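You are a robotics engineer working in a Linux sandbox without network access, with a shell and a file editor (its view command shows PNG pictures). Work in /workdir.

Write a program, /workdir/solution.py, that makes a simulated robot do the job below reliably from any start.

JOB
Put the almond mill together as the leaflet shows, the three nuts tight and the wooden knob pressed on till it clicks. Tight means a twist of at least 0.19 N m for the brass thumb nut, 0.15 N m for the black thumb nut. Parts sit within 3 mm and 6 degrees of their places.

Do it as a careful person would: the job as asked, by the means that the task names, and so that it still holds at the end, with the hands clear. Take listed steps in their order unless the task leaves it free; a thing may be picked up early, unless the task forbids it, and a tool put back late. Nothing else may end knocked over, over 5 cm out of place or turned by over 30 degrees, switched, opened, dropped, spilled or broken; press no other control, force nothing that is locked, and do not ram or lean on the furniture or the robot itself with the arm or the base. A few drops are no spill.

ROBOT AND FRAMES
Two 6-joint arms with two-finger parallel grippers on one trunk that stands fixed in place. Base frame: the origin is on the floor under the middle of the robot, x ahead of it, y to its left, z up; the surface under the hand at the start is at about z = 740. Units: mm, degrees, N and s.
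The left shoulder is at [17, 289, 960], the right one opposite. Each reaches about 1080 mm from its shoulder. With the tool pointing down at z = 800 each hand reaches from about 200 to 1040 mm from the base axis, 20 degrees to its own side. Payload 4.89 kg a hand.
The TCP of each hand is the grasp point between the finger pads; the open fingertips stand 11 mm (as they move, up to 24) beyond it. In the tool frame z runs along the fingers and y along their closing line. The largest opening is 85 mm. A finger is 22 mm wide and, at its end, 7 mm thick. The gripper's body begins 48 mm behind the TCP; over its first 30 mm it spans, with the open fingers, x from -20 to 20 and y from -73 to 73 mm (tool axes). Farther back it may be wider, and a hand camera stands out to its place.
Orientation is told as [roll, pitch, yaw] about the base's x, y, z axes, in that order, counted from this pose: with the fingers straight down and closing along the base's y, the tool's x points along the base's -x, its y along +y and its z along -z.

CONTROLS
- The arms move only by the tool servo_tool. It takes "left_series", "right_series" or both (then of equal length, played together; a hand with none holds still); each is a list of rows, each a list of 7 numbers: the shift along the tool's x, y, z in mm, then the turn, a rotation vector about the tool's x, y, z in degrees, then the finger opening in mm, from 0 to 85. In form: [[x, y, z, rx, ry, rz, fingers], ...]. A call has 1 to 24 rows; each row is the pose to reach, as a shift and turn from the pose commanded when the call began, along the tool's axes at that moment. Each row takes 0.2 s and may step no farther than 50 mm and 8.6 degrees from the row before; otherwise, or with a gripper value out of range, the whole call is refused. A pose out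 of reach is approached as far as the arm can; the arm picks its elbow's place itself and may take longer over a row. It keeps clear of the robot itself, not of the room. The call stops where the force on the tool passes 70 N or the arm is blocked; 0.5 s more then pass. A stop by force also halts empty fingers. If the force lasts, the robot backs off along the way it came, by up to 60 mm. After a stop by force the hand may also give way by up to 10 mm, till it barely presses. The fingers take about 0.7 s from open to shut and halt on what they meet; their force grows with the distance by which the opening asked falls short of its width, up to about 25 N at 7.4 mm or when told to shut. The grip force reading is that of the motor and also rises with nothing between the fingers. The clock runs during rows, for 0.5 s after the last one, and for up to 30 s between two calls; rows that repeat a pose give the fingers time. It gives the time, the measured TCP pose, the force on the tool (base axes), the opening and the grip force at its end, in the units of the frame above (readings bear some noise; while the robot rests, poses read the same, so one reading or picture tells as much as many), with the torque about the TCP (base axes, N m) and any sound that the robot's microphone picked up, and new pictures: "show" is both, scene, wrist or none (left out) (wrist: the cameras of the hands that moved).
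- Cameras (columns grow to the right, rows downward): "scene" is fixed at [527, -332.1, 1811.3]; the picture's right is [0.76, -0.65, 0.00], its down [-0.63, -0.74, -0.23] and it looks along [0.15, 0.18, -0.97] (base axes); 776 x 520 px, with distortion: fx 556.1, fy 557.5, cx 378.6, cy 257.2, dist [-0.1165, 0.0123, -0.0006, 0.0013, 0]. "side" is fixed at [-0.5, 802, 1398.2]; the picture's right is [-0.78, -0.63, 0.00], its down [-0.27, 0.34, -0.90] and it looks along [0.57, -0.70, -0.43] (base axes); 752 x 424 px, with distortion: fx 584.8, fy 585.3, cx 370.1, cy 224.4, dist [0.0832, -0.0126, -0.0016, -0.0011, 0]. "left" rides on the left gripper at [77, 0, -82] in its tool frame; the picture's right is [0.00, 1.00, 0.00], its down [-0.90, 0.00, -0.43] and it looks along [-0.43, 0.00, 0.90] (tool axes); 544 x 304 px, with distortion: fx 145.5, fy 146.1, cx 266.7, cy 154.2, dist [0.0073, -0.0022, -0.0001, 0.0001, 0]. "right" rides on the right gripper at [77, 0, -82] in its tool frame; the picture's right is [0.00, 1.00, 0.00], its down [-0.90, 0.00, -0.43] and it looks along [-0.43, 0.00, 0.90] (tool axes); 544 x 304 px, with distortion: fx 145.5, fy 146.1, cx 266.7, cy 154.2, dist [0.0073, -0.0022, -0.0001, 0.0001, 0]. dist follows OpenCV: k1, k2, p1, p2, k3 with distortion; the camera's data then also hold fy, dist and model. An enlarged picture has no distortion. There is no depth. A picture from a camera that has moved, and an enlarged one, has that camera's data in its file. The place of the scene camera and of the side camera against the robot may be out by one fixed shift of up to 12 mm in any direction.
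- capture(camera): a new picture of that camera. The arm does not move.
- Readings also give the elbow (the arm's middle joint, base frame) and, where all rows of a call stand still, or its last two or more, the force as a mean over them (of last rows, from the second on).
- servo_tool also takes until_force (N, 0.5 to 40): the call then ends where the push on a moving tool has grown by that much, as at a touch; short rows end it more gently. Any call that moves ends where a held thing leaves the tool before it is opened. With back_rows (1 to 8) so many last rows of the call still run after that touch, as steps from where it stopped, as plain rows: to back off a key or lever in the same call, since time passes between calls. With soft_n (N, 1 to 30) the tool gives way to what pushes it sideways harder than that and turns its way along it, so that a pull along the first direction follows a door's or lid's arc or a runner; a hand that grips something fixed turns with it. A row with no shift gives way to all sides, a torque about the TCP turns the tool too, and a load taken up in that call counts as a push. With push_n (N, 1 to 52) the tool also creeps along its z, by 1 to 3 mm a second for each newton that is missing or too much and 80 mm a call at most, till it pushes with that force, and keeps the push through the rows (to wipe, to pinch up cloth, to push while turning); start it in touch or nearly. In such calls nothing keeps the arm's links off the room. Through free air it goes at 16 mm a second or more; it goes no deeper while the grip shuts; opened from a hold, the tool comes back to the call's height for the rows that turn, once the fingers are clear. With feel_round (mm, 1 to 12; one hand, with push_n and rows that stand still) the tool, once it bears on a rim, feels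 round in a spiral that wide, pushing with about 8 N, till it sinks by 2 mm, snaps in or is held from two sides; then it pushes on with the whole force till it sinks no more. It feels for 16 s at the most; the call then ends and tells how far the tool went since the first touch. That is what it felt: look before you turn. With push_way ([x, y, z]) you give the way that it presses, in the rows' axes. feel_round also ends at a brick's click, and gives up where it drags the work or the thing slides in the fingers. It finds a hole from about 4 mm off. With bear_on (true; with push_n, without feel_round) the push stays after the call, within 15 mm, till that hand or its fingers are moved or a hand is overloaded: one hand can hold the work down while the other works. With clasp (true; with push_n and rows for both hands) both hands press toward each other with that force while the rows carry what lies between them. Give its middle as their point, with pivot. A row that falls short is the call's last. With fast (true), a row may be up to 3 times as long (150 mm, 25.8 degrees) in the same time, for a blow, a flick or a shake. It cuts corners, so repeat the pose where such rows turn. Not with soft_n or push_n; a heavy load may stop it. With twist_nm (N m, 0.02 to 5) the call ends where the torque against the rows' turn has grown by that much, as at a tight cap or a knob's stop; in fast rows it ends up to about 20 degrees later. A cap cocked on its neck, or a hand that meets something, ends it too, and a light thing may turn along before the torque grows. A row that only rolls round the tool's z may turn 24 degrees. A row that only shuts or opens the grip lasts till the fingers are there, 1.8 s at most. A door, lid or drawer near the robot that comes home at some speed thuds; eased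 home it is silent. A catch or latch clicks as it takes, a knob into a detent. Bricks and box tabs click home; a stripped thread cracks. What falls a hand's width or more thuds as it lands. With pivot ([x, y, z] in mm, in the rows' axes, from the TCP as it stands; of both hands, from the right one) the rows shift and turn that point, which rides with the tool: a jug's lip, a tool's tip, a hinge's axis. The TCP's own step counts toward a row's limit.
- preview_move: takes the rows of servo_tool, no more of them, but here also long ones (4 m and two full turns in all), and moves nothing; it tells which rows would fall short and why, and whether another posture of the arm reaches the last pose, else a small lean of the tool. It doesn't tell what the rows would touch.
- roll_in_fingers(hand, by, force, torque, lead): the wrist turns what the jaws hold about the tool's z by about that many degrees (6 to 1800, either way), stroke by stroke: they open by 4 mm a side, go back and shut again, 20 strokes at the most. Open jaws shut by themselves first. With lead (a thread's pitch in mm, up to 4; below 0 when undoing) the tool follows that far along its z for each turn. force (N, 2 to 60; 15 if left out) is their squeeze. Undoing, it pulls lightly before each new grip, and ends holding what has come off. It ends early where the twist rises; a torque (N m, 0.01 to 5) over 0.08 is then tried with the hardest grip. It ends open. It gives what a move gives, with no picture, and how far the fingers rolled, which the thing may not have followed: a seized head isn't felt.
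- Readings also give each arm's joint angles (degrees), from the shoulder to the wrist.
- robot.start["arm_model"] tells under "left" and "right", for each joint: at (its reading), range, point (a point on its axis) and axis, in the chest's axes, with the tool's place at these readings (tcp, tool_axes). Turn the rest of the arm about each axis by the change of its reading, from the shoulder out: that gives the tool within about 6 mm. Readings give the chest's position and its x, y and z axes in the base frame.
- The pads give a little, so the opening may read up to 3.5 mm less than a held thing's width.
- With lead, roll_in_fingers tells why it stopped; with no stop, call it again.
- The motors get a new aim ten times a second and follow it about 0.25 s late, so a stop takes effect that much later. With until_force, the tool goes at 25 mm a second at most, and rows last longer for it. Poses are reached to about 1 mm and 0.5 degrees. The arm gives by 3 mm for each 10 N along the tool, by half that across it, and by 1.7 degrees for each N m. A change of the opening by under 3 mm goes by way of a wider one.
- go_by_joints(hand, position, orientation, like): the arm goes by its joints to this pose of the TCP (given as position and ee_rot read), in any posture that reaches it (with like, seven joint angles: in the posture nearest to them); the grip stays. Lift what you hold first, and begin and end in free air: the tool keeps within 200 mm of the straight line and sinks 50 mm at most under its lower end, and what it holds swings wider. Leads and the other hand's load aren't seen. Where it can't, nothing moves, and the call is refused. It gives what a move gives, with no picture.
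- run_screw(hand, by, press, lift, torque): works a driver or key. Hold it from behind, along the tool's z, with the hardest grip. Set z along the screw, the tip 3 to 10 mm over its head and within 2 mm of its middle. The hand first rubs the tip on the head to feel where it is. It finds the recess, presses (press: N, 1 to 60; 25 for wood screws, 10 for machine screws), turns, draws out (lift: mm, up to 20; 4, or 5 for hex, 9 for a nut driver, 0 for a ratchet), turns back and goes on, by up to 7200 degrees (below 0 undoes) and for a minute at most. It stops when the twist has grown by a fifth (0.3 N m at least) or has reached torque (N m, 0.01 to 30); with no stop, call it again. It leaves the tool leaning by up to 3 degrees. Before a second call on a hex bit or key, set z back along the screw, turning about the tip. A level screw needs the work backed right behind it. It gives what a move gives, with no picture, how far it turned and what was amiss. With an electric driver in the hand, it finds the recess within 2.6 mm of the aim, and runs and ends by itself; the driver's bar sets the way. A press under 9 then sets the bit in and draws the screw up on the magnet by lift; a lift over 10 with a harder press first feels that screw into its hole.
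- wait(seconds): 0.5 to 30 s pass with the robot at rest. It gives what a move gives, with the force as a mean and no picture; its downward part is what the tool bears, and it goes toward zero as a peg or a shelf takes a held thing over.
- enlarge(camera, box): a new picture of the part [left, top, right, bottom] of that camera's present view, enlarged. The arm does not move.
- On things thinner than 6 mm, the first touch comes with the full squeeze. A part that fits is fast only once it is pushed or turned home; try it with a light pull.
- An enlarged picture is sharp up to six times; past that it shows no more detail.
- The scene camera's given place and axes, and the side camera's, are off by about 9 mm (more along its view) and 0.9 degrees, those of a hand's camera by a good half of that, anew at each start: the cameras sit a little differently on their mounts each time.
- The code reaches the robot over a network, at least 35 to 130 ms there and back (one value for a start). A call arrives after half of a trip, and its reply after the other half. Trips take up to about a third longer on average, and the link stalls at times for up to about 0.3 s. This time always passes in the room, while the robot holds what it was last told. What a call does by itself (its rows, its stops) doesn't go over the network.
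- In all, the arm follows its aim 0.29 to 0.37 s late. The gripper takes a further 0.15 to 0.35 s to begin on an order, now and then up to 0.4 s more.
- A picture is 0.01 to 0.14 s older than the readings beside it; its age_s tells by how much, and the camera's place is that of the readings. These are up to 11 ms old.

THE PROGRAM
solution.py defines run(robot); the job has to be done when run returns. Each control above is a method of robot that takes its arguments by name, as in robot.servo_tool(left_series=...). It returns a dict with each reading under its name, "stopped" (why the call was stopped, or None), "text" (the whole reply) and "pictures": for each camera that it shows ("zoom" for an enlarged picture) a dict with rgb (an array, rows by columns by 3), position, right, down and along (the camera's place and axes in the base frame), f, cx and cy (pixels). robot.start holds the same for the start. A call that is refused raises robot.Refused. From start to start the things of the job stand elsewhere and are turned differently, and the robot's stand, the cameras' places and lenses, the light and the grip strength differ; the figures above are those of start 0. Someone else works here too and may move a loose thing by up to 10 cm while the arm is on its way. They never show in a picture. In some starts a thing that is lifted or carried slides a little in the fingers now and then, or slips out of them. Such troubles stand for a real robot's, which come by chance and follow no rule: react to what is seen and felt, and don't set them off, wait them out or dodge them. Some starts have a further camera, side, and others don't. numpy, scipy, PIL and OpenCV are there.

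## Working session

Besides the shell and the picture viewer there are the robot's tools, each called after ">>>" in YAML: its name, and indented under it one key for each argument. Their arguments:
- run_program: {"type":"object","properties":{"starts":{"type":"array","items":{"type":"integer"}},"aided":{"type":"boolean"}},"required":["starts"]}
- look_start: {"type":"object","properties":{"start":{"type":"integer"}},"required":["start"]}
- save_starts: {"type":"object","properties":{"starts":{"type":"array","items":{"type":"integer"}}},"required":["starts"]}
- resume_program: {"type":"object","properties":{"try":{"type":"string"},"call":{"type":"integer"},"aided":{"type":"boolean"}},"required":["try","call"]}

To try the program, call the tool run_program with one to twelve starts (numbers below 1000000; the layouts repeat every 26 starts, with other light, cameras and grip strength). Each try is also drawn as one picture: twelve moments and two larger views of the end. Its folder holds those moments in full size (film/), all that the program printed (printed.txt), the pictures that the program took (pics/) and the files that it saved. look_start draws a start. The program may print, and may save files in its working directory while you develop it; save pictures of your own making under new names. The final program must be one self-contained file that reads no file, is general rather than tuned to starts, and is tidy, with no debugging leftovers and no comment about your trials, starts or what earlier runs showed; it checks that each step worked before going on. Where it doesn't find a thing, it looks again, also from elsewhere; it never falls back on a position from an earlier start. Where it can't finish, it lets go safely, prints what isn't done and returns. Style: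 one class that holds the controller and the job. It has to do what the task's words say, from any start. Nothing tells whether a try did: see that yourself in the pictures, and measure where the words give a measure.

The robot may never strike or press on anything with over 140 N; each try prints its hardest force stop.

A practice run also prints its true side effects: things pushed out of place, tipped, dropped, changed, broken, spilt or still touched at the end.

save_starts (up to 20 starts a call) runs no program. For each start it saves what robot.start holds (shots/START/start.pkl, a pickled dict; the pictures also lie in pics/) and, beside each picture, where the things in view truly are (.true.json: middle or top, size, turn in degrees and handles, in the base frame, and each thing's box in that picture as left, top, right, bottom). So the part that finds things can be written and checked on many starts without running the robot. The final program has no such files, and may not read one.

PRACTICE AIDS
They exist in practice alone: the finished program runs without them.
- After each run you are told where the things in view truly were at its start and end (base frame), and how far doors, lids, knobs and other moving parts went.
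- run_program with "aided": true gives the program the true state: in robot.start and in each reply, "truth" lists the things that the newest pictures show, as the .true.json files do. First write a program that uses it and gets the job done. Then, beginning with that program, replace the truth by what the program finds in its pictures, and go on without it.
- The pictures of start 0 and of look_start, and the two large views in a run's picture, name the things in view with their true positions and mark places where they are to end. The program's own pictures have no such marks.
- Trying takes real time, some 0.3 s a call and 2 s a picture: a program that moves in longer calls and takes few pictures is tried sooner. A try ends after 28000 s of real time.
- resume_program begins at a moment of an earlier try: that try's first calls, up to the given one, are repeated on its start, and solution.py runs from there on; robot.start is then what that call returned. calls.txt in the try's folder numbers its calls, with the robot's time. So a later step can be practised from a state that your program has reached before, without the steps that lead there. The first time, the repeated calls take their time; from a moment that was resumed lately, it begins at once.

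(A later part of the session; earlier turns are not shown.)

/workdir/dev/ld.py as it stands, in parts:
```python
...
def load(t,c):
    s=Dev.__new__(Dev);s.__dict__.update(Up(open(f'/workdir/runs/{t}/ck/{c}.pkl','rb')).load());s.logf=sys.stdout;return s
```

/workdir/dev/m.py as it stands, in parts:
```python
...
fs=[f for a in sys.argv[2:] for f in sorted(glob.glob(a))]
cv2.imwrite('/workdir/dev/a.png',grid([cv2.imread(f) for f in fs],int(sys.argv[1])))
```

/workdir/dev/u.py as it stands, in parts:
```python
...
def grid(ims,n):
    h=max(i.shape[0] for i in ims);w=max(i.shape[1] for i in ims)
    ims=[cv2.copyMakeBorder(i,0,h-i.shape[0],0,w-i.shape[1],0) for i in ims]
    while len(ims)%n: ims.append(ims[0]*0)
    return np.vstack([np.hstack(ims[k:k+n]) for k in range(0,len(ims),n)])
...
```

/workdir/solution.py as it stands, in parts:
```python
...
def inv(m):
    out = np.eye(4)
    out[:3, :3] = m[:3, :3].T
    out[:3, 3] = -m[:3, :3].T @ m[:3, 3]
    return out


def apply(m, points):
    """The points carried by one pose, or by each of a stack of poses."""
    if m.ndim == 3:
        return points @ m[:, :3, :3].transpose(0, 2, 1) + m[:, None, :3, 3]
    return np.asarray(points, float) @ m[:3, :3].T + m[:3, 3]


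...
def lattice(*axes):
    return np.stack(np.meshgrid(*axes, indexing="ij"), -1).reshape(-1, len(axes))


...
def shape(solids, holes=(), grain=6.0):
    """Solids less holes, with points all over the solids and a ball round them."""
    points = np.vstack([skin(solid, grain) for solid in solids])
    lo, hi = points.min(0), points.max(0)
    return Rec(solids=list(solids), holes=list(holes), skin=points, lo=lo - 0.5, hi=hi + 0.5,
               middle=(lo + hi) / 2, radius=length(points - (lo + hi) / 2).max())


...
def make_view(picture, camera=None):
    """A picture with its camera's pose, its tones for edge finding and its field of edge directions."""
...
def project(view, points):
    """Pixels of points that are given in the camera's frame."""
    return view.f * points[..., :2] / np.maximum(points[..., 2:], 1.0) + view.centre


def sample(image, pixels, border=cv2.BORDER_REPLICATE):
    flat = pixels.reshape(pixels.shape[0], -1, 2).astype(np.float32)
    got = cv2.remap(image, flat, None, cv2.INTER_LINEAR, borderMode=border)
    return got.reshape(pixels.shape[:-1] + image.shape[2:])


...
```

>>> run_program:
  starts: [0,1,2,3,4,5,6,7,8,9]
  aided: true

```text
start 0: the program ran to its end; ended at 5 s after 11 calls; force stops 0; side effects: none; picture: runs/015_start0/film.png
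truly, at the start (base frame, mm): mill body middle [743.0, -94.0, 821.0], turned -24.0 degrees; flour drawer middle [464.0, -58.0, 760.0], turned 51.0 degrees; bronze bush middle [797.0, 253.0, 748.0], turned 73.0 degrees; mill spindle middle [729.0, 118.0, 816.0], turned -83.0 degrees; grinding cone middle [613.0, 177.0, 751.0], turned -108.0 degrees; grinding ring middle [577.0, 51.0, 755.0], turned 11.0 degrees; mill hopper middle [715.0, -263.0, 766.0], turned 157.0 degrees; mill bridge middle [871.0, -442.0, 744.0], turned -18.0 degrees; bronze bush middle [863.0, 212.0, 748.0], turned 158.0 degrees; red collar middle [616.0, -473.0, 746.0], turned -64.0 degrees; mill crank middle [591.0, -291.0, 752.0], turned -138.0 degrees; brass thumb nut middle [663.0, -571.0, 747.0], turned 122.0 degrees; brass thumb nut middle [572.0, -65.0, 747.0], turned 179.0 degrees; black thumb nut middle [540.0, -379.0, 749.0], turned -25.0 degrees; wooden knob middle [677.0, -424.0, 759.0], turned 151.0 degrees; parts block middle [723.0, 167.0, 750.0], turned -83.0 degrees
truly, at the end (base frame, mm): mill body middle [743.0, -94.0, 821.0], turned -24.0 degrees; flour drawer middle [464.0, -58.0, 760.0], turned 51.0 degrees; bronze bush middle [797.0, 253.0, 748.0], turned 73.0 degrees; mill spindle middle [729.0, 118.0, 816.0], turned -83.0 degrees; grinding cone middle [613.0, 177.0, 751.0], turned -108.0 degrees; grinding ring middle [577.0, 51.0, 755.0], turned 11.0 degrees; mill hopper middle [715.0, -263.0, 766.0], turned 157.0 degrees; mill bridge middle [871.0, -442.0, 744.0], turned -18.0 degrees; bronze bush middle [863.0, 212.0, 748.0], turned 158.0 degrees; red collar middle [616.0, -473.0, 746.0], turned -64.0 degrees; mill crank middle [591.0, -291.0, 752.0],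 turned -138.0 degrees; brass thumb nut middle [663.0, -571.0, 747.0], turned 122.0 degrees; brass thumb nut middle [572.0, -65.0, 747.0], turned 179.0 degrees; black thumb nut middle [540.0, -379.0, 749.0], turned -25.0 degrees; wooden knob middle [677.0, -424.0, 759.0], turned 151.0 degrees
16 ['parts block'] [ 527. -332. 1811.]

start 1: the program ran to its end; ended at 6 s after 11 calls; force stops 0; side effects: none; picture: runs/015_start1/film.png
truly, at the start (base frame, mm): mill body middle [655.0, -170.0, 821.0], turned -90.0 degrees; flour drawer middle [511.0, -51.0, 760.0], turned 120.0 degrees; bronze bush middle [690.0, 179.0, 748.0], turned -34.0 degrees; mill spindle middle [669.0, 1.0, 816.0], turned -115.0 degrees; grinding cone middle [787.0, 73.0, 751.0], turned -175.0 degrees; grinding ring middle [412.0, 72.0, 755.0], turned -133.0 degrees; mill hopper middle [659.0, -320.0, 766.0], turned -76.0 degrees; mill bridge middle [474.0, -350.0, 744.0], turned 49.0 degrees; bronze bush middle [769.0, -194.0, 748.0], turned 82.0 degrees; red collar middle [590.0, -557.0, 746.0], turned -4.0 degrees; mill crank middle [532.0, -201.0, 752.0], turned 38.0 degrees; brass thumb nut middle [739.0, -386.0, 747.0], turned 20.0 degrees; brass thumb nut middle [651.0, -505.0, 747.0], turned 97.0 degrees; black thumb nut middle [561.0, 87.0, 749.0], turned 130.0 degrees; wooden knob middle [753.0, -540.0, 759.0], turned 87.0 degrees; parts block middle [690.0, 46.0, 750.0], turned -115.0 degrees
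truly, at the end (base frame, mm): mill body middle [655.0, -170.0, 821.0], turned -90.0 degrees; flour drawer middle [511.0, -51.0, 760.0], turned 120.0 degrees; bronze bush middle [690.0, 179.0, 748.0], turned -34.0 degrees; mill spindle middle [669.0, 1.0, 816.0], turned -115.0 degrees; grinding cone middle [787.0, 73.0, 751.0], turned -175.0 degrees; grinding ring middle [412.0, 72.0, 755.0], turned -133.0 degrees; mill hopper middle [659.0, -320.0, 766.0], turned -76.0 degrees; mill bridge middle [474.0, -350.0, 744.0], turned 49.0 degrees; bronze bush middle [769.0, -194.0, 748.0], turned 82.0 degrees; red collar middle [590.0, -557.0, 746.0], turned -4.0 degrees; mill crank middle [532.0, -201.0, 752.0], turned 38.0 degrees; brass thumb nut middle [739.0, -386.0, 747.0], turned 20.0 degrees; brass thumb nut middle [651.0, -505.0, 747.0], turned 97.0 degrees; black thumb nut middle [561.0, 87.0, 749.0], turned 130.0 degrees; wooden knob middle [753.0, -540.0, 759.0], turned 87.0 degrees; slide valve middle [545.0, 464.0, 754.0], turned -90.0 degrees
17 ['parts block'] [ 374. -287. 1778.]

start 2: the program ran to its end; ended at 5 s after 11 calls; force stops 0; side effects: none; picture: runs/015_start2/film.png
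truly, at the start (base frame, mm): mill body middle [726.0, -153.0, 821.0], turned -89.0 degrees; flour drawer middle [647.0, -5.0, 760.0], turned 89.0 degrees; bronze bush middle [559.0, -44.0, 748.0], turned -113.0 degrees; mill spindle middle [819.0, 18.0, 816.0], turned -90.0 degrees; grinding cone middle [622.0, 89.0, 751.0], turned -78.0 degrees; grinding ring middle [717.0, 154.0, 755.0], turned 120.0 degrees; mill hopper middle [988.0, -463.0, 766.0], turned 94.0 degrees; mill bridge middle [607.0, -549.0, 744.0], turned 88.0 degrees; bronze bush middle [898.0, 140.0, 748.0], turned 144.0 degrees; red collar middle [741.0, -433.0, 746.0], turned -16.0 degrees; mill crank middle [595.0, -341.0, 752.0], turned -32.0 degrees; brass thumb nut middle [604.0, -144.0, 747.0], turned -109.0 degrees; brass thumb nut middle [780.0, -600.0, 747.0], turned 29.0 degrees; black thumb nut middle [613.0, 138.0, 749.0], turned -175.0 degrees; wooden knob middle [755.0, -342.0, 759.0], turned -49.0 degrees; parts block middle [818.0, 68.0, 750.0], turned -90.0 degrees
truly, at the end (base frame, mm): mill body middle [726.0, -153.0, 821.0], turned -89.0 degrees; flour drawer middle [647.0, -5.0, 760.0], turned 89.0 degrees; bronze bush middle [559.0, -44.0, 748.0], turned -113.0 degrees; mill spindle middle [819.0, 18.0, 816.0], turned -90.0 degrees; grinding cone middle [622.0, 89.0, 751.0], turned -78.0 degrees; grinding ring middle [717.0, 154.0, 755.0], turned 120.0 degrees; mill hopper middle [988.0, -463.0, 766.0], turned 94.0 degrees; mill bridge middle [607.0, -549.0, 744.0], turned 88.0 degrees; bronze bush middle [898.0, 140.0, 748.0], turned 144.0 degrees; red collar middle [741.0, -433.0, 746.0], turned -16.0 degrees; mill crank middle [595.0, -341.0, 752.0], turned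 -32.0 degrees; brass thumb nut middle [604.0, -144.0, 747.0], turned -109.0 degrees; brass thumb nut middle [780.0, -600.0, 747.0], turned 29.0 degrees; black thumb nut middle [613.0, 138.0, 749.0], turned -175.0 degrees; wooden knob middle [755.0, -342.0, 759.0], turned -49.0 degrees
16 ['parts block'] [ 324. -283. 2094.]

start 3: the program ran to its end; ended at 6 s after 11 calls; force stops 0; side effects: none; picture: runs/015_start3/film.png
truly, at the start (base frame, mm): mill body middle [707.0, -77.0, 821.0], turned -94.0 degrees; flour drawer middle [579.0, 130.0, 760.0], turned -151.0 degrees; bronze bush middle [737.0, 61.0, 748.0], turned -166.0 degrees; mill spindle middle [802.0, 87.0, 816.0], turned -89.0 degrees; grinding cone middle [815.0, -19.0, 751.0], turned -23.0 degrees; grinding ring middle [568.0, 3.0, 755.0], turned -155.0 degrees; mill hopper middle [796.0, -260.0, 766.0], turned -105.0 degrees; mill bridge middle [716.0, -352.0, 744.0], turned 178.0 degrees; bronze bush middle [874.0, 219.0, 748.0], turned -13.0 degrees; red collar middle [921.0, -387.0, 746.0], turned -113.0 degrees; mill crank middle [487.0, -251.0, 752.0], turned -59.0 degrees; brass thumb nut middle [755.0, -408.0, 747.0], turned -108.0 degrees; brass thumb nut middle [670.0, -219.0, 747.0], turned 129.0 degrees; black thumb nut middle [710.0, -277.0, 749.0], turned -124.0 degrees; wooden knob middle [548.0, -411.0, 759.0], turned 4.0 degrees; parts block middle [801.0, 137.0, 750.0], turned -89.0 degrees
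truly, at the end (base frame, mm): mill body middle [707.0, -77.0, 821.0], turned -94.0 degrees; flour drawer middle [579.0, 130.0, 760.0], turned -151.0 degrees; bronze bush middle [737.0, 61.0, 748.0], turned -166.0 degrees; mill spindle middle [802.0, 87.0, 816.0], turned -89.0 degrees; grinding cone middle [815.0, -19.0, 751.0], turned -23.0 degrees; grinding ring middle [568.0, 3.0, 755.0], turned -155.0 degrees; mill hopper middle [796.0, -260.0, 766.0], turned -105.0 degrees; mill bridge middle [716.0, -352.0, 744.0], turned 178.0 degrees; bronze bush middle [874.0, 219.0, 748.0], turned -13.0 degrees; red collar middle [921.0, -387.0, 746.0], turned -113.0 degrees; mill crank middle [487.0, -251.0, 752.0], turned -59.0 degrees; brass thumb nut middle [755.0, -408.0, 747.0], turned -108.0 degrees; brass thumb nut middle [670.0, -219.0, 747.0], turned 129.0 degrees; black thumb nut middle [710.0, -277.0, 749.0], turned -124.0 degrees; wooden knob middle [548.0, -411.0, 759.0], turned 4.0 degrees
16 ['parts block'] [ 463.  -54. 1759.]

start 4: the program ran to its end; ended at 6 s after 11 calls; force stops 0; side effects: none; picture: runs/015_start4/film.png
truly, at the start (base frame, mm): mill body middle [676.0, -135.0, 821.0], turned -44.0 degrees; flour drawer middle [405.0, -19.0, 760.0], turned 133.0 degrees; bronze bush middle [584.0, 123.0, 748.0], turned -138.0 degrees; mill spindle middle [702.0, 44.0, 816.0], turned -109.0 degrees; grinding cone middle [652.0, 288.0, 751.0], turned -104.0 degrees; grinding ring middle [559.0, 218.0, 755.0], turned 7.0 degrees; mill hopper middle [470.0, -196.0, 766.0], turned 71.0 degrees; mill bridge middle [917.0, -321.0, 744.0], turned -10.0 degrees; bronze bush middle [503.0, -61.0, 748.0], turned 172.0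 degrees; red collar middle [701.0, -285.0, 746.0], turned 141.0 degrees; mill crank middle [475.0, -386.0, 752.0], turned -71.0 degrees; brass thumb nut middle [577.0, -322.0, 747.0], turned 115.0 degrees; brass thumb nut middle [633.0, -454.0, 747.0], turned 132.0 degrees; black thumb nut middle [425.0, 80.0, 749.0], turned -64.0 degrees; wooden knob middle [732.0, -383.0, 759.0], turned 178.0 degrees; parts block middle [718.0, 91.0, 750.0], turned -109.0 degrees
truly, at the end (base frame, mm): mill body middle [676.0, -135.0, 821.0], turned -44.0 degrees; flour drawer middle [405.0, -19.0, 760.0], turned 133.0 degrees; bronze bush middle [584.0, 123.0, 748.0], turned -138.0 degrees; mill spindle middle [702.0, 44.0, 816.0], turned -109.0 degrees; grinding cone middle [652.0, 288.0, 751.0], turned -104.0 degrees; grinding ring middle [559.0, 218.0, 755.0], turned 7.0 degrees; mill hopper middle [470.0, -196.0, 766.0], turned 71.0 degrees; mill bridge middle [917.0, -321.0, 744.0], turned -10.0 degrees; bronze bush middle [503.0, -61.0, 748.0], turned 172.0 degrees; red collar middle [701.0, -285.0, 746.0], turned 141.0 degrees; mill crank middle [475.0, -386.0, 752.0], turned -71.0 degrees; brass thumb nut middle [577.0, -322.0, 747.0], turned 115.0 degrees; brass thumb nut middle [633.0, -454.0, 747.0], turned 132.0 degrees; black thumb nut middle [425.0, 80.0, 749.0], turned -64.0 degrees; wooden knob middle [732.0, -383.0, 759.0], turned 178.0 degrees
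16 ['parts block'] [ 782. -175. 1836.]

start 5: the program ran to its end; ended at 6 s after 11 calls; force stops 0; side effects: none; picture: runs/015_start5/film.png
truly, at the start (base frame, mm): mill body middle [764.0, -206.0, 821.0], turned -92.0 degrees; flour drawer middle [605.0, -173.0, 760.0], turned 91.0 degrees; bronze bush middle [944.0, 125.0, 748.0], turned -21.0 degrees; mill spindle middle [921.0, 55.0, 816.0], turned -70.0 degrees; grinding cone middle [708.0, 175.0, 751.0], turned 174.0 degrees; grinding ring middle [797.0, -8.0, 755.0], turned -88.0 degrees; mill hopper middle [730.0, -532.0, 766.0], turned -43.0 degrees; mill bridge middle [946.0, -472.0, 744.0], turned -88.0 degrees; bronze bush middle [699.0, -82.0, 748.0], turned 116.0 degrees; red collar middle [928.0, -122.0, 746.0], turned 115.0 degrees; mill crank middle [603.0, -60.0, 752.0], turned -170.0 degrees; brass thumb nut middle [726.0, -341.0, 747.0], turned 133.0 degrees; brass thumb nut middle [669.0, -351.0, 747.0], turned -137.0 degrees; black thumb nut middle [717.0, 4.0, 749.0], turned 157.0 degrees; wooden knob middle [912.0, -335.0, 759.0], turned 142.0 degrees; parts block middle [904.0, 102.0, 750.0], turned -70.0 degrees
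truly, at the end (base frame, mm): mill body middle [764.0, -206.0, 821.0], turned -92.0 degrees; flour drawer middle [605.0, -173.0, 760.0], turned 91.0 degrees; bronze bush middle [944.0, 125.0, 748.0], turned -21.0 degrees; mill spindle middle [921.0, 55.0, 816.0], turned -70.0 degrees; grinding cone middle [708.0, 175.0, 751.0], turned 174.0 degrees; grinding ring middle [797.0, -8.0, 755.0], turned -88.0 degrees; mill hopper middle [730.0, -532.0, 766.0], turned -43.0 degrees; mill bridge middle [946.0, -472.0, 744.0], turned -88.0 degrees; bronze bush middle [699.0, -82.0, 748.0], turned 116.0 degrees; red collar middle [928.0, -122.0, 746.0], turned 115.0 degrees; mill crank middle [603.0, -60.0, 752.0], turned -170.0 degrees; brass thumb nut middle [726.0, -341.0, 747.0], turned 133.0 degrees; brass thumb nut middle [669.0, -351.0, 747.0], turned -137.0 degrees; black thumb nut middle [717.0, 4.0, 749.0], turned 157.0 degrees; wooden knob middle [912.0, -335.0, 759.0], turned 142.0 degrees
16 ['parts block'] [ 853. -118. 1805.]

start 6: the program ran to its end; ended at 6 s after 11 calls; force stops 0; side effects: none; picture: runs/015_start6/film.png
truly, at the start (base frame, mm): mill body middle [760.0, -36.0, 821.0], turned -84.0 degrees; flour drawer middle [614.0, 107.0, 760.0], turned 84.0 degrees; bronze bush middle [800.0, 282.0, 748.0], turned -70.0 degrees; mill spindle middle [849.0, 109.0, 816.0], turned -91.0 degrees; grinding cone middle [722.0, 153.0, 751.0], turned 123.0 degrees; grinding ring middle [971.0, 286.0, 755.0], turned -43.0 degrees; mill hopper middle [840.0, -271.0, 766.0], turned -115.0 degrees; mill bridge middle [657.0, -204.0, 744.0], turned 15.0 degrees; bronze bush middle [609.0, 24.0, 748.0], turned -128.0 degrees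; red collar middle [687.0, -286.0, 746.0], turned -144.0 degrees; mill crank middle [671.0, -424.0, 752.0], turned -93.0 degrees; brass thumb nut middle [731.0, -351.0, 747.0], turned 38.0 degrees; brass thumb nut middle [802.0, -410.0, 747.0], turned -126.0 degrees; black thumb nut middle [616.0, -98.0, 749.0], turned 126.0 degrees; wooden knob middle [737.0, -289.0, 759.0], turned 87.0 degrees; parts block middle [850.0, 159.0, 750.0], turned -91.0 degrees
truly, at the end (base frame, mm): mill body middle [760.0, -36.0, 821.0], turned -84.0 degrees; flour drawer middle [614.0, 107.0, 760.0], turned 84.0 degrees; bronze bush middle [800.0, 282.0, 748.0], turned -70.0 degrees; mill spindle middle [849.0, 109.0, 816.0], turned -91.0 degrees; grinding cone middle [722.0, 153.0, 751.0], turned 123.0 degrees; grinding ring middle [971.0, 286.0, 755.0], turned -43.0 degrees; mill hopper middle [840.0, -271.0, 766.0], turned -115.0 degrees; mill bridge middle [657.0, -204.0, 744.0], turned 15.0 degrees; bronze bush middle [609.0, 24.0, 748.0], turned -128.0 degrees; red collar middle [687.0, -286.0, 746.0], turned -144.0 degrees; mill crank middle [671.0, -424.0, 752.0], turned -93.0 degrees; brass thumb nut middle [731.0, -351.0, 747.0], turned 38.0 degrees; brass thumb nut middle [802.0, -410.0, 747.0], turned -126.0 degrees; black thumb nut middle [616.0, -98.0, 749.0], turned 126.0 degrees; wooden knob middle [737.0, -289.0, 759.0], turned 87.0 degrees
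16 ['parts block'] [ 492. -217. 1795.]

start 7: the program ran to its end; ended at 6 s after 11 calls; force stops 0; side effects: none; picture: runs/015_start7/film.png
truly, at the start (base frame, mm): mill body middle [755.0, -120.0, 821.0], turned -90.0 degrees; flour drawer middle [620.0, 32.0, 760.0], turned 147.0 degrees; bronze bush middle [787.0, 28.0, 748.0], turned -12.0 degrees; mill spindle middle [856.0, 55.0, 816.0], turned -87.0 degrees; grinding cone middle [849.0, 261.0, 751.0], turned 175.0 degrees; grinding ring middle [750.0, 108.0, 755.0], turned 128.0 degrees; mill hopper middle [845.0, -304.0, 766.0], turned -36.0 degrees; mill bridge middle [617.0, -240.0, 744.0], turned -88.0 degrees; bronze bush middle [847.0, -125.0, 748.0], turned -32.0 degrees; red collar middle [622.0, -437.0, 746.0], turned -139.0 degrees; mill crank middle [724.0, -517.0, 752.0], turned 4.0 degrees; brass thumb nut middle [680.0, -253.0, 747.0], turned -84.0 degrees; brass thumb nut middle [735.0, -360.0, 747.0], turned -48.0 degrees; black thumb nut middle [736.0, 258.0, 749.0], turned 60.0 degrees; wooden knob middle [544.0, -185.0, 759.0], turned 82.0 degrees
truly, at the end (base frame, mm): mill body middle [755.0, -120.0, 821.0], turned -90.0 degrees; flour drawer middle [620.0, 32.0, 760.0], turned 147.0 degrees; bronze bush middle [787.0, 28.0, 748.0], turned -12.0 degrees; mill spindle middle [856.0, 55.0, 816.0], turned -87.0 degrees; grinding cone middle [849.0, 261.0, 751.0], turned 175.0 degrees; grinding ring middle [750.0, 108.0, 755.0], turned 128.0 degrees; mill hopper middle [845.0, -304.0, 766.0], turned -36.0 degrees; mill bridge middle [617.0, -240.0, 744.0], turned -88.0 degrees; bronze bush middle [847.0, -125.0, 748.0], turned -32.0 degrees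; red collar middle [622.0, -437.0, 746.0], turned -139.0 degrees; mill crank middle [724.0, -517.0, 752.0], turned 4.0 degrees; brass thumb nut middle [680.0, -253.0, 747.0], turned -84.0 degrees; brass thumb nut middle [735.0, -360.0, 747.0], turned -48.0 degrees; black thumb nut middle [736.0, 258.0, 749.0], turned 60.0 degrees; wooden knob middle [544.0, -185.0, 759.0], turned 82.0 degrees
15 [] [ 478. -350. 1788.]

start 8: the program ran to its end; ended at 5 s after 11 calls; force stops 0; side effects: none; picture: runs/015_start8/film.png
truly, at the start (base frame, mm): mill body middle [708.0, -85.0, 821.0], turned -90.0 degrees; flour drawer middle [483.0, -38.0, 760.0], turned 148.0 degrees; bronze bush middle [578.0, 180.0, 748.0], turned 130.0 degrees; mill spindle middle [745.0, 58.0, 816.0], turned -96.0 degrees; grinding cone middle [611.0, -97.0, 751.0], turned 116.0 degrees; grinding ring middle [565.0, 254.0, 755.0], turned -62.0 degrees; mill hopper middle [789.0, -304.0, 766.0], turned 7.0 degrees; mill bridge middle [538.0, -385.0, 744.0], turned -23.0 degrees; bronze bush middle [504.0, 78.0, 748.0], turned 44.0 degrees; red collar middle [896.0, -434.0, 746.0], turned -151.0 degrees; mill crank middle [679.0, -324.0, 752.0], turned 177.0 degrees; brass thumb nut middle [690.0, -203.0, 747.0], turned -72.0 degrees; brass thumb nut middle [576.0, -156.0, 747.0], turned -146.0 degrees; black thumb nut middle [630.0, 168.0, 749.0], turned -57.0 degrees; wooden knob middle [575.0, -282.0, 759.0], turned 95.0 degrees; parts block middle [750.0, 108.0, 750.0], turned -96.0 degrees
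truly, at the end (base frame, mm): mill body middle [708.0, -85.0, 821.0], turned -90.0 degrees; flour drawer middle [483.0, -38.0, 760.0], turned 148.0 degrees; bronze bush middle [578.0, 180.0, 748.0], turned 130.0 degrees; mill spindle middle [745.0, 58.0, 816.0], turned -96.0 degrees; grinding cone middle [611.0, -97.0, 751.0], turned 116.0 degrees; grinding ring middle [565.0, 254.0, 755.0], turned -62.0 degrees; mill hopper middle [789.0, -304.0, 766.0], turned 7.0 degrees; mill bridge middle [538.0, -385.0, 744.0], turned -23.0 degrees; bronze bush middle [504.0, 78.0, 748.0], turned 44.0 degrees; red collar middle [896.0, -434.0, 746.0], turned -151.0 degrees; mill crank middle [679.0, -324.0, 752.0], turned 177.0 degrees; brass thumb nut middle [690.0, -203.0, 747.0], turned -72.0 degrees; brass thumb nut middle [576.0, -156.0, 747.0], turned -146.0 degrees; black thumb nut middle [630.0, 168.0, 749.0], turned -57.0 degrees; wooden knob middle [575.0, -282.0, 759.0], turned 95.0 degrees
16 ['parts block'] [ 404. -190. 1791.]

start 9: the program ran to its end; ended at 5 s after 11 calls; force stops 0; side effects: none; picture: runs/015_start9/film.png
truly, at the start (base frame, mm): mill body middle [708.0, -73.0, 821.0], turned -76.0 degrees; flour drawer middle [495.0, 147.0, 760.0], turned -171.0 degrees; bronze bush middle [537.0, 31.0, 748.0], turned 140.0 degrees; mill spindle middle [631.0, 79.0, 816.0], turned -85.0 degrees; grinding cone middle [505.0, -150.0, 751.0], turned 169.0 degrees; grinding ring middle [374.0, -48.0, 755.0], turned 148.0 degrees; mill hopper middle [741.0, -256.0, 766.0], turned -171.0 degrees; mill bridge middle [831.0, -394.0, 744.0], turned -30.0 degrees; bronze bush middle [792.0, 300.0, 748.0], turned 34.0 degrees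; red collar middle [591.0, -6.0, 746.0], turned -141.0 degrees; mill crank middle [526.0, -60.0, 752.0], turned 84.0 degrees; brass thumb nut middle [706.0, -480.0, 747.0], turned -173.0 degrees; brass thumb nut middle [634.0, -407.0, 747.0], turned -75.0 degrees; black thumb nut middle [567.0, -320.0, 749.0], turned -62.0 degrees; wooden knob middle [591.0, -195.0, 759.0], turned 175.0 degrees; parts block middle [626.0, 129.0, 750.0], turned -85.0 degrees
truly, at the end (base frame, mm): mill body middle [708.0, -73.0, 821.0], turned -76.0 degrees; flour drawer middle [495.0, 147.0, 760.0], turned -171.0 degrees; bronze bush middle [537.0, 31.0, 748.0], turned 140.0 degrees; mill spindle middle [631.0, 79.0, 816.0], turned -85.0 degrees; grinding cone middle [505.0, -150.0, 751.0], turned 169.0 degrees; grinding ring middle [374.0, -48.0, 755.0], turned 148.0 degrees; mill hopper middle [741.0, -256.0, 766.0], turned -171.0 degrees; mill bridge middle [831.0, -394.0, 744.0], turned -30.0 degrees; bronze bush middle [792.0, 300.0, 748.0], turned 34.0 degrees; red collar middle [591.0, -6.0, 746.0], turned -141.0 degrees; mill crank middle [526.0, -60.0, 752.0], turned 84.0 degrees; brass thumb nut middle [706.0, -480.0, 747.0], turned -173.0 degrees; brass thumb nut middle [634.0, -407.0, 747.0], turned -75.0 degrees; black thumb nut middle [567.0, -320.0, 749.0], turned -62.0 degrees; wooden knob middle [591.0, -195.0, 759.0], turned 175.0 degrees
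16 ['parts block'] [ 779. -115. 1834.]
```

>>> run_program:
  starts: [10,11,12,13,14,15,16,17,18,19]
  aided: true

```text
start 10: the program ran to its end; ended at 6 s after 11 calls; force stops 0; side effects: none; picture: runs/016_start10/film.png
truly, at the start (base frame, mm): mill body middle [705.0, -70.0, 821.0], turned -90.0 degrees; flour drawer middle [643.0, 295.0, 760.0], turned 113.0 degrees; bronze bush middle [851.0, 166.0, 748.0], turned -172.0 degrees; mill spindle middle [769.0, 137.0, 816.0], turned -84.0 degrees; grinding cone middle [654.0, 55.0, 751.0], turned 101.0 degrees; grinding ring middle [506.0, -53.0, 755.0], turned -97.0 degrees; mill hopper middle [744.0, -241.0, 766.0], turned 146.0 degrees; mill bridge middle [416.0, -238.0, 744.0], turned 92.0 degrees; bronze bush middle [752.0, 86.0, 748.0], turned -54.0 degrees; red collar middle [650.0, -402.0, 746.0], turned 86.0 degrees; mill crank middle [651.0, -312.0, 752.0], turned 88.0 degrees; brass thumb nut middle [666.0, -465.0, 747.0], turned 27.0 degrees; brass thumb nut middle [828.0, -46.0, 747.0], turned -152.0 degrees; black thumb nut middle [591.0, -81.0, 749.0], turned -104.0 degrees; wooden knob middle [585.0, -228.0, 759.0], turned -86.0 degrees; parts block middle [764.0, 187.0, 750.0], turned -84.0 degrees
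truly, at the end (base frame, mm): mill body middle [705.0, -70.0, 821.0], turned -90.0 degrees; flour drawer middle [643.0, 295.0, 760.0], turned 113.0 degrees; bronze bush middle [851.0, 166.0, 748.0], turned -172.0 degrees; mill spindle middle [769.0, 137.0, 816.0], turned -84.0 degrees; grinding cone middle [654.0, 55.0, 751.0], turned 101.0 degrees; grinding ring middle [506.0, -53.0, 755.0], turned -97.0 degrees; mill hopper middle [744.0, -241.0, 766.0], turned 146.0 degrees; mill bridge middle [416.0, -238.0, 744.0], turned 92.0 degrees; bronze bush middle [752.0, 86.0, 748.0], turned -54.0 degrees; red collar middle [650.0, -402.0, 746.0], turned 86.0 degrees; mill crank middle [651.0, -312.0, 752.0], turned 88.0 degrees; brass thumb nut middle [666.0, -465.0, 747.0], turned 27.0 degrees; brass thumb nut middle [828.0, -46.0, 747.0], turned -152.0 degrees; black thumb nut middle [591.0, -81.0, 749.0], turned -104.0 degrees; wooden knob middle [585.0, -228.0, 759.0], turned -86.0 degrees
16 ['parts block'] [ 429.  101. 1767.]

start 11: the program ran to its end; ended at 6 s after 11 calls; force stops 0; side effects: none; picture: runs/016_start11/film.png
truly, at the start (base frame, mm): mill body middle [805.0, -120.0, 821.0], turned -90.0 degrees; flour drawer middle [693.0, 61.0, 760.0], turned -89.0 degrees; bronze bush middle [944.0, 142.0, 748.0], turned 17.0 degrees; mill spindle middle [869.0, 21.0, 816.0], turned -91.0 degrees; grinding cone middle [771.0, 138.0, 751.0], turned -103.0 degrees; grinding ring middle [703.0, 217.0, 755.0], turned 88.0 degrees; mill hopper middle [652.0, -189.0, 766.0], turned 8.0 degrees; mill bridge middle [851.0, -336.0, 744.0], turned 94.0 degrees; bronze bush middle [827.0, 71.0, 748.0], turned 121.0 degrees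; red collar middle [916.0, -135.0, 746.0], turned -12.0 degrees; mill crank middle [627.0, -47.0, 752.0], turned 160.0 degrees; brass thumb nut middle [852.0, -475.0, 747.0], turned -173.0 degrees; brass thumb nut middle [1060.0, -478.0, 747.0], turned 23.0 degrees; black thumb nut middle [943.0, 26.0, 749.0], turned 7.0 degrees; wooden knob middle [791.0, -388.0, 759.0], turned -11.0 degrees; parts block middle [870.0, 71.0, 750.0], turned -91.0 degrees
truly, at the end (base frame, mm): mill body middle [805.0, -120.0, 821.0], turned -90.0 degrees; flour drawer middle [693.0, 61.0, 760.0], turned -89.0 degrees; bronze bush middle [944.0, 142.0, 748.0], turned 17.0 degrees; mill spindle middle [869.0, 21.0, 816.0], turned -91.0 degrees; grinding cone middle [771.0, 138.0, 751.0], turned -103.0 degrees; grinding ring middle [703.0, 217.0, 755.0], turned 88.0 degrees; mill hopper middle [652.0, -189.0, 766.0], turned 8.0 degrees; mill bridge middle [851.0, -336.0, 744.0], turned 94.0 degrees; bronze bush middle [827.0, 71.0, 748.0], turned 121.0 degrees; red collar middle [916.0, -135.0, 746.0], turned -12.0 degrees; mill crank middle [627.0, -47.0, 752.0], turned 160.0 degrees; brass thumb nut middle [852.0, -475.0, 747.0], turned -173.0 degrees; brass thumb nut middle [1060.0, -478.0, 747.0], turned 23.0 degrees; black thumb nut middle [943.0, 26.0, 749.0], turned 7.0 degrees; wooden knob middle [791.0, -388.0, 759.0], turned -11.0 degrees
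16 ['parts block'] [ 650. -204. 1880.]

start 12: the program ran to its end; ended at 5 s after 11 calls; force stops 0; side effects: none; picture: runs/016_start12/film.png
truly, at the start (base frame, mm): mill body middle [773.0, -59.0, 821.0], turned -76.0 degrees; flour drawer middle [514.0, 39.0, 760.0], turned 63.0 degrees; bronze bush middle [699.0, 257.0, 748.0], turned -170.0 degrees; mill spindle middle [771.0, 109.0, 816.0], turned -99.0 degrees; grinding cone middle [660.0, 95.0, 751.0], turned 163.0 degrees; grinding ring middle [524.0, 241.0, 755.0], turned 107.0 degrees; mill hopper middle [815.0, -227.0, 766.0], turned 134.0 degrees; mill bridge middle [708.0, -252.0, 744.0], turned -95.0 degrees; bronze bush middle [610.0, 235.0, 748.0], turned -97.0 degrees; red collar middle [599.0, -340.0, 746.0], turned -48.0 degrees; mill crank middle [587.0, -201.0, 752.0], turned 88.0 degrees; brass thumb nut middle [492.0, -432.0, 747.0], turned -158.0 degrees; brass thumb nut middle [653.0, -405.0, 747.0], turned -114.0 degrees; black thumb nut middle [590.0, -64.0, 749.0], turned -90.0 degrees; wooden knob middle [862.0, -347.0, 759.0], turned 33.0 degrees; parts block middle [779.0, 158.0, 750.0], turned -99.0 degrees
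truly, at the end (base frame, mm): mill body middle [773.0, -59.0, 821.0], turned -76.0 degrees; flour drawer middle [514.0, 39.0, 760.0], turned 63.0 degrees; bronze bush middle [699.0, 257.0, 748.0], turned -170.0 degrees; mill spindle middle [771.0, 109.0, 816.0], turned -99.0 degrees; grinding cone middle [660.0, 95.0, 751.0], turned 163.0 degrees; grinding ring middle [524.0, 241.0, 755.0], turned 107.0 degrees; mill hopper middle [815.0, -227.0, 766.0], turned 134.0 degrees; mill bridge middle [708.0, -252.0, 744.0], turned -95.0 degrees; bronze bush middle [610.0, 235.0, 748.0], turned -97.0 degrees; red collar middle [599.0, -340.0, 746.0], turned -48.0 degrees; mill crank middle [587.0, -201.0, 752.0], turned 88.0 degrees; brass thumb nut middle [492.0, -432.0, 747.0], turned -158.0 degrees; brass thumb nut middle [653.0, -405.0, 747.0], turned -114.0 degrees; black thumb nut middle [590.0, -64.0, 749.0], turned -90.0 degrees; wooden knob middle [862.0, -347.0, 759.0], turned 33.0 degrees
16 ['parts block'] [ 437. -186. 1750.]

start 13: the program ran to its end; ended at 6 s after 11 calls; force stops 0; side effects: none; picture: runs/016_start13/film.png
truly, at the start (base frame, mm): mill body middle [691.0, -156.0, 821.0], turned -99.0 degrees; flour drawer middle [459.0, -301.0, 760.0], turned -5.0 degrees; bronze bush middle [722.0, 209.0, 748.0], turned -170.0 degrees; mill spindle middle [720.0, 15.0, 816.0], turned -89.0 degrees; grinding cone middle [531.0, -176.0, 751.0], turned 97.0 degrees; grinding ring middle [821.0, 65.0, 755.0], turned -49.0 degrees; mill hopper middle [779.0, -392.0, 766.0], turned -158.0 degrees; mill bridge middle [687.0, -461.0, 744.0], turned -92.0 degrees; bronze bush middle [523.0, 21.0, 748.0], turned 30.0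 degrees; red collar middle [893.0, -462.0, 746.0], turned 1.0 degrees; mill crank middle [626.0, -332.0, 752.0], turned -107.0 degrees; brass thumb nut middle [674.0, -596.0, 747.0], turned -46.0 degrees; brass thumb nut middle [411.0, -427.0, 747.0], turned -81.0 degrees; black thumb nut middle [800.0, -232.0, 749.0], turned 100.0 degrees; wooden knob middle [745.0, -478.0, 759.0], turned 11.0 degrees; parts block middle [719.0, 65.0, 750.0], turned -89.0 degrees
truly, at the end (base frame, mm): mill body middle [691.0, -156.0, 821.0], turned -99.0 degrees; flour drawer middle [459.0, -301.0, 760.0], turned -5.0 degrees; bronze bush middle [722.0, 209.0, 748.0], turned -170.0 degrees; mill spindle middle [720.0, 15.0, 816.0], turned -89.0 degrees; grinding cone middle [531.0, -176.0, 751.0], turned 97.0 degrees; grinding ring middle [821.0, 65.0, 755.0], turned -49.0 degrees; mill hopper middle [779.0, -392.0, 766.0], turned -158.0 degrees; mill bridge middle [687.0, -461.0, 744.0], turned -92.0 degrees; bronze bush middle [523.0, 21.0, 748.0], turned 30.0 degrees; red collar middle [893.0, -462.0, 746.0], turned 1.0 degrees; mill crank middle [626.0, -332.0, 752.0], turned -107.0 degrees; brass thumb nut middle [674.0, -596.0, 747.0], turned -46.0 degrees; brass thumb nut middle [411.0, -427.0, 747.0], turned -81.0 degrees; black thumb nut middle [800.0, -232.0, 749.0], turned 100.0 degrees; wooden knob middle [745.0, -478.0, 759.0], turned 11.0 degrees
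16 ['parts block'] [ 458. -160. 1794.]

start 14: the program ran to its end; ended at 6 s after 11 calls; force stops 0; side effects: none; picture: runs/016_start14/film.png
truly, at the start (base frame, mm): mill body middle [728.0, -162.0, 821.0], turned -30.0 degrees; flour drawer middle [539.0, -287.0, 760.0], turned -84.0 degrees; bronze bush middle [849.0, 5.0, 748.0], turned 142.0 degrees; mill spindle middle [804.0, 21.0, 816.0], turned -88.0 degrees; grinding cone middle [616.0, -30.0, 751.0], turned -110.0 degrees; grinding ring middle [725.0, -13.0, 755.0], turned -5.0 degrees; mill hopper middle [762.0, -330.0, 766.0], turned -104.0 degrees; mill bridge middle [534.0, -507.0, 744.0], turned 174.0 degrees; bronze bush middle [718.0, 150.0, 748.0], turned -8.0 degrees; red collar middle [807.0, -534.0, 746.0], turned -150.0 degrees; mill crank middle [520.0, -75.0, 752.0], turned -54.0 degrees; brass thumb nut middle [921.0, -507.0, 747.0], turned -116.0 degrees; brass thumb nut middle [677.0, -362.0, 747.0], turned 33.0 degrees; black thumb nut middle [770.0, 211.0, 749.0], turned -125.0 degrees; wooden knob middle [674.0, -424.0, 759.0], turned 139.0 degrees; parts block middle [802.0, 71.0, 750.0], turned -88.0 degrees
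truly, at the end (base frame, mm): mill body middle [728.0, -162.0, 821.0], turned -30.0 degrees; flour drawer middle [539.0, -287.0, 760.0], turned -84.0 degrees; bronze bush middle [849.0, 5.0, 748.0], turned 142.0 degrees; mill spindle middle [804.0, 21.0, 816.0], turned -88.0 degrees; grinding cone middle [616.0, -30.0, 751.0], turned -110.0 degrees; grinding ring middle [725.0, -13.0, 755.0], turned -5.0 degrees; mill hopper middle [762.0, -330.0, 766.0], turned -104.0 degrees; mill bridge middle [534.0, -507.0, 744.0], turned 174.0 degrees; bronze bush middle [718.0, 150.0, 748.0], turned -8.0 degrees; red collar middle [807.0, -534.0, 746.0], turned -150.0 degrees; mill crank middle [520.0, -75.0, 752.0], turned -54.0 degrees; brass thumb nut middle [921.0, -507.0, 747.0], turned -116.0 degrees; brass thumb nut middle [677.0, -362.0, 747.0], turned 33.0 degrees; black thumb nut middle [770.0, 211.0, 749.0], turned -125.0 degrees; wooden knob middle [674.0, -424.0, 759.0], turned 139.0 degrees
16 ['parts block'] [ 412. -368. 1752.]

start 15: the program ran to its end; ended at 6 s after 11 calls; force stops 0; side effects: none; picture: runs/016_start15/film.png
truly, at the start (base frame, mm): mill body middle [747.0, -155.0, 821.0], turned -90.0 degrees; flour drawer middle [564.0, -65.0, 760.0], turned -5.0 degrees; bronze bush middle [809.0, 211.0, 748.0], turned -38.0 degrees; mill spindle middle [871.0, 16.0, 816.0], turned -93.0 degrees; grinding cone middle [749.0, 213.0, 751.0], turned 176.0 degrees; grinding ring middle [509.0, -186.0, 755.0], turned -49.0 degrees; mill hopper middle [706.0, -374.0, 766.0], turned -107.0 degrees; mill bridge middle [965.0, -531.0, 744.0], turned 25.0 degrees; bronze bush middle [793.0, 78.0, 748.0], turned -90.0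 degrees; red collar middle [769.0, -530.0, 746.0], turned 23.0 degrees; mill crank middle [630.0, -467.0, 752.0], turned 167.0 degrees; brass thumb nut middle [870.0, -272.0, 747.0], turned -124.0 degrees; brass thumb nut middle [582.0, -246.0, 747.0], turned -45.0 degrees; black thumb nut middle [872.0, -221.0, 749.0], turned -6.0 degrees; wooden knob middle [563.0, -343.0, 759.0], turned 126.0 degrees
truly, at the end (base frame, mm): mill body middle [747.0, -155.0, 821.0], turned -90.0 degrees; flour drawer middle [564.0, -65.0, 760.0], turned -5.0 degrees; bronze bush middle [809.0, 211.0, 748.0], turned -38.0 degrees; mill spindle middle [871.0, 16.0, 816.0], turned -93.0 degrees; grinding cone middle [749.0, 213.0, 751.0], turned 176.0 degrees; grinding ring middle [509.0, -186.0, 755.0], turned -49.0 degrees; mill hopper middle [706.0, -374.0, 766.0], turned -107.0 degrees; mill bridge middle [965.0, -531.0, 744.0], turned 25.0 degrees; bronze bush middle [793.0, 78.0, 748.0], turned -90.0 degrees; red collar middle [769.0, -530.0, 746.0], turned 23.0 degrees; mill crank middle [630.0, -467.0, 752.0], turned 167.0 degrees; brass thumb nut middle [870.0, -272.0, 747.0], turned -124.0 degrees; brass thumb nut middle [582.0, -246.0, 747.0], turned -45.0 degrees; black thumb nut middle [872.0, -221.0, 749.0], turned -6.0 degrees; wooden knob middle [563.0, -343.0, 759.0], turned 126.0 degrees
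15 [] [ 927. -228. 1868.]

start 16: the program ran to its end; ended at 5 s after 11 calls; force stops 0; side effects: none; picture: runs/016_start16/film.png
truly, at the start (base frame, mm): mill body middle [778.0, -56.0, 821.0], turned 92.0 degrees; flour drawer middle [654.0, -139.0, 760.0], turned -179.0 degrees; bronze bush middle [784.0, 70.0, 748.0], turned 104.0 degrees; mill spindle middle [745.0, 102.0, 816.0], turned -102.0 degrees; grinding cone middle [637.0, 10.0, 751.0], turned -14.0 degrees; grinding ring middle [546.0, 127.0, 755.0], turned -78.0 degrees; mill hopper middle [679.0, -279.0, 766.0], turned 111.0 degrees; mill bridge middle [523.0, -452.0, 744.0], turned -74.0 degrees; bronze bush middle [780.0, 267.0, 748.0], turned -65.0 degrees; red collar middle [858.0, -278.0, 746.0], turned -116.0 degrees; mill crank middle [482.0, -134.0, 752.0], turned 158.0 degrees; brass thumb nut middle [832.0, -461.0, 747.0], turned 112.0 degrees; brass thumb nut middle [589.0, -464.0, 747.0], turned 167.0 degrees; black thumb nut middle [475.0, -203.0, 749.0], turned 145.0 degrees; wooden knob middle [690.0, -434.0, 759.0], turned -51.0 degrees; parts block middle [755.0, 150.0, 750.0], turned -102.0 degrees
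truly, at the end (base frame, mm): mill body middle [778.0, -56.0, 821.0], turned 92.0 degrees; flour drawer middle [654.0, -139.0, 760.0], turned -179.0 degrees; bronze bush middle [784.0, 70.0, 748.0], turned 104.0 degrees; mill spindle middle [745.0, 102.0, 816.0], turned -102.0 degrees; grinding cone middle [637.0, 10.0, 751.0], turned -14.0 degrees; grinding ring middle [546.0, 127.0, 755.0], turned -78.0 degrees; mill hopper middle [679.0, -279.0, 766.0], turned 111.0 degrees; mill bridge middle [523.0, -452.0, 744.0], turned -74.0 degrees; bronze bush middle [780.0, 267.0, 748.0], turned -65.0 degrees; red collar middle [858.0, -278.0, 746.0], turned -116.0 degrees; mill crank middle [482.0, -134.0, 752.0], turned 158.0 degrees; brass thumb nut middle [832.0, -461.0, 747.0], turned 112.0 degrees; brass thumb nut middle [589.0, -464.0, 747.0], turned 167.0 degrees; black thumb nut middle [475.0, -203.0, 749.0], turned 145.0 degrees; wooden knob middle [690.0, -434.0, 759.0], turned -51.0 degrees
16 ['parts block'] [ 290.  206. 2063.]

start 17: the program ran to its end; ended at 6 s after 11 calls; force stops 0; side effects: none; picture: runs/016_start17/film.png
truly, at the start (base frame, mm): mill body middle [605.0, -70.0, 821.0], turned -90.0 degrees; flour drawer middle [519.0, 62.0, 760.0], turned -88.0 degrees; bronze bush middle [591.0, 282.0, 748.0], turned -9.0 degrees; mill spindle middle [658.0, 79.0, 816.0], turned -93.0 degrees; grinding cone middle [366.0, 124.0, 751.0], turned -50.0 degrees; grinding ring middle [724.0, -68.0, 755.0], turned 59.0 degrees; mill hopper middle [687.0, -249.0, 766.0], turned 1.0 degrees; mill bridge middle [420.0, -80.0, 744.0], turned -62.0 degrees; bronze bush middle [729.0, 287.0, 748.0], turned -93.0 degrees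; red collar middle [449.0, -212.0, 746.0], turned 82.0 degrees; mill crank middle [546.0, -294.0, 752.0], turned 30.0 degrees; brass thumb nut middle [374.0, -244.0, 747.0], turned 74.0 degrees; brass thumb nut middle [593.0, -191.0, 747.0], turned -74.0 degrees; black thumb nut middle [722.0, 14.0, 749.0], turned -179.0 degrees; wooden knob middle [733.0, -377.0, 759.0], turned -42.0 degrees; parts block middle [661.0, 128.0, 750.0], turned -93.0 degrees
truly, at the end (base frame, mm): mill body middle [605.0, -70.0, 821.0], turned -90.0 degrees; flour drawer middle [519.0, 62.0, 760.0], turned -88.0 degrees; bronze bush middle [591.0, 282.0, 748.0], turned -9.0 degrees; mill spindle middle [658.0, 79.0, 816.0], turned -93.0 degrees; grinding cone middle [366.0, 124.0, 751.0], turned -50.0 degrees; grinding ring middle [724.0, -68.0, 755.0], turned 59.0 degrees; mill hopper middle [687.0, -249.0, 766.0], turned 1.0 degrees; mill bridge middle [420.0, -80.0, 744.0], turned -62.0 degrees; bronze bush middle [729.0, 287.0, 748.0], turned -93.0 degrees; red collar middle [449.0, -212.0, 746.0], turned 82.0 degrees; mill crank middle [546.0, -294.0, 752.0], turned 30.0 degrees; brass thumb nut middle [374.0, -244.0, 747.0], turned 74.0 degrees; brass thumb nut middle [593.0, -191.0, 747.0], turned -74.0 degrees; black thumb nut middle [722.0, 14.0, 749.0], turned -179.0 degrees; wooden knob middle [733.0, -377.0, 759.0], turned -42.0 degrees
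16 ['parts block'] [ 153. -140. 1748.]

start 18: the program ran to its end; ended at 5 s after 11 calls; force stops 0; side effects: none; picture: runs/016_start18/film.png
truly, at the start (base frame, mm): mill body middle [662.0, -60.0, 821.0], turned -90.0 degrees; flour drawer middle [529.0, 165.0, 760.0], turned -7.0 degrees; bronze bush middle [798.0, 262.0, 748.0], turned -117.0 degrees; mill spindle middle [777.0, 99.0, 816.0], turned -80.0 degrees; grinding cone middle [729.0, -181.0, 751.0], turned -92.0 degrees; grinding ring middle [667.0, 277.0, 755.0], turned 163.0 degrees; mill hopper middle [776.0, -440.0, 766.0], turned -97.0 degrees; mill bridge middle [683.0, -295.0, 744.0], turned 168.0 degrees; bronze bush middle [622.0, 204.0, 748.0], turned 85.0 degrees; red collar middle [641.0, -214.0, 746.0], turned -131.0 degrees; mill crank middle [550.0, -462.0, 752.0], turned -54.0 degrees; brass thumb nut middle [555.0, -230.0, 747.0], turned 90.0 degrees; brass thumb nut middle [678.0, -490.0, 747.0], turned 45.0 degrees; black thumb nut middle [494.0, -126.0, 749.0], turned -125.0 degrees; wooden knob middle [540.0, 4.0, 759.0], turned -23.0 degrees
truly, at the end (base frame, mm): mill body middle [662.0, -60.0, 821.0], turned -90.0 degrees; flour drawer middle [529.0, 165.0, 760.0], turned -7.0 degrees; bronze bush middle [798.0, 262.0, 748.0], turned -117.0 degrees; mill spindle middle [777.0, 99.0, 816.0], turned -80.0 degrees; grinding cone middle [729.0, -181.0, 751.0], turned -92.0 degrees; grinding ring middle [667.0, 277.0, 755.0], turned 163.0 degrees; mill hopper middle [776.0, -440.0, 766.0], turned -97.0 degrees; mill bridge middle [683.0, -295.0, 744.0], turned 168.0 degrees; bronze bush middle [622.0, 204.0, 748.0], turned 85.0 degrees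; red collar middle [641.0, -214.0, 746.0], turned -131.0 degrees; mill crank middle [550.0, -462.0, 752.0], turned -54.0 degrees; brass thumb nut middle [555.0, -230.0, 747.0], turned 90.0 degrees; brass thumb nut middle [678.0, -490.0, 747.0], turned 45.0 degrees; black thumb nut middle [494.0, -126.0, 749.0], turned -125.0 degrees; wooden knob middle [540.0, 4.0, 759.0], turned -23.0 degrees
15 [] [ 740. -317. 1777.]

start 19: the program ran to its end; ended at 5 s after 11 calls; force stops 0; side effects: none; picture: runs/016_start19/film.png
truly, at the start (base frame, mm): mill body middle [566.0, -12.0, 821.0], turned -92.0 degrees; flour drawer middle [755.0, -106.0, 760.0], turned 3.0 degrees; bronze bush middle [627.0, 207.0, 748.0], turned 170.0 degrees; mill spindle middle [796.0, 81.0, 816.0], turned -81.0 degrees; grinding cone middle [544.0, 162.0, 751.0], turned 65.0 degrees; grinding ring middle [875.0, 284.0, 755.0], turned -133.0 degrees; mill hopper middle [560.0, -496.0, 766.0], turned -61.0 degrees; mill bridge middle [674.0, -75.0, 744.0], turned 100.0 degrees; bronze bush middle [727.0, 297.0, 748.0], turned -115.0 degrees; red collar middle [541.0, -291.0, 746.0], turned 78.0 degrees; mill crank middle [554.0, -190.0, 752.0], turned 159.0 degrees; brass thumb nut middle [820.0, -390.0, 747.0], turned -93.0 degrees; brass thumb nut middle [675.0, -373.0, 747.0], turned -9.0 degrees; black thumb nut middle [487.0, 118.0, 749.0], turned -2.0 degrees; wooden knob middle [654.0, -432.0, 759.0], turned -121.0 degrees; parts block middle [788.0, 131.0, 750.0], turned -81.0 degrees
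truly, at the end (base frame, mm): mill body middle [566.0, -12.0, 821.0], turned -92.0 degrees; flour drawer middle [755.0, -106.0, 760.0], turned 3.0 degrees; bronze bush middle [627.0, 207.0, 748.0], turned 170.0 degrees; mill spindle middle [796.0, 81.0, 816.0], turned -81.0 degrees; grinding cone middle [544.0, 162.0, 751.0], turned 65.0 degrees; grinding ring middle [875.0, 284.0, 755.0], turned -133.0 degrees; mill hopper middle [560.0, -496.0, 766.0], turned -61.0 degrees; mill bridge middle [674.0, -75.0, 744.0], turned 100.0 degrees; bronze bush middle [727.0, 297.0, 748.0], turned -115.0 degrees; red collar middle [541.0, -291.0, 746.0], turned 78.0 degrees; mill crank middle [554.0, -190.0, 752.0], turned 159.0 degrees; brass thumb nut middle [820.0, -390.0, 747.0], turned -93.0 degrees; brass thumb nut middle [675.0, -373.0, 747.0], turned -9.0 degrees; black thumb nut middle [487.0, 118.0, 749.0], turned -2.0 degrees; wooden knob middle [654.0, -432.0, 759.0], turned -121.0 degrees
16 ['parts block'] [ 330. -387. 1797.]
```

```bash
cd /workdir/dev
cat > sv.py <<'E'
import pickle,glob,sys,time
from u import grid
exec(open('/workdir/solution.py').read())
def data(n):
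    return pickle.load(open(glob.glob(f'/workdir/runs/*_start{n}/survey.pkl')[0],'rb'))
E
cat > /tmp/t.py <<'E'
import sys;sys.path.insert(0,'/workdir/dev')
exec(open('/workdir/dev/sv.py').read())
ims=[]
for n in range(20):
    d=data(n); views=[make_view(p) for p in d['tiles']]
    res=3.2;P=lattice(np.arange(1300,150,-res),np.arange(560,-800,-res),[740]).reshape(-1,len(np.arange(560,-800,-res)),3)
    acc=np.zeros(P.shape,np.float32);W=np.zeros(P.shape[:2],np.float32)
    for v in views:
        uv=project(v,apply(inv(v.camera),P));w=np.clip(np.minimum(uv,v.size-1-uv).min(-1),0,None)**2
        acc+=sample(cv2.blur(v.rgb,(3,3)),uv)*w[...,None];W+=w
    im=(acc/np.maximum(W,1e-6)[...,None])[...,::-1].astype(np.uint8).copy();cv2.putText(im,str(n),(3,15),0,.6,(0,0,255),2);ims.append(im)
cv2.imwrite('/workdir/dev/a.png',grid(ims,5))
E
python3 /tmp/t.py
```

```text
(no output)
```

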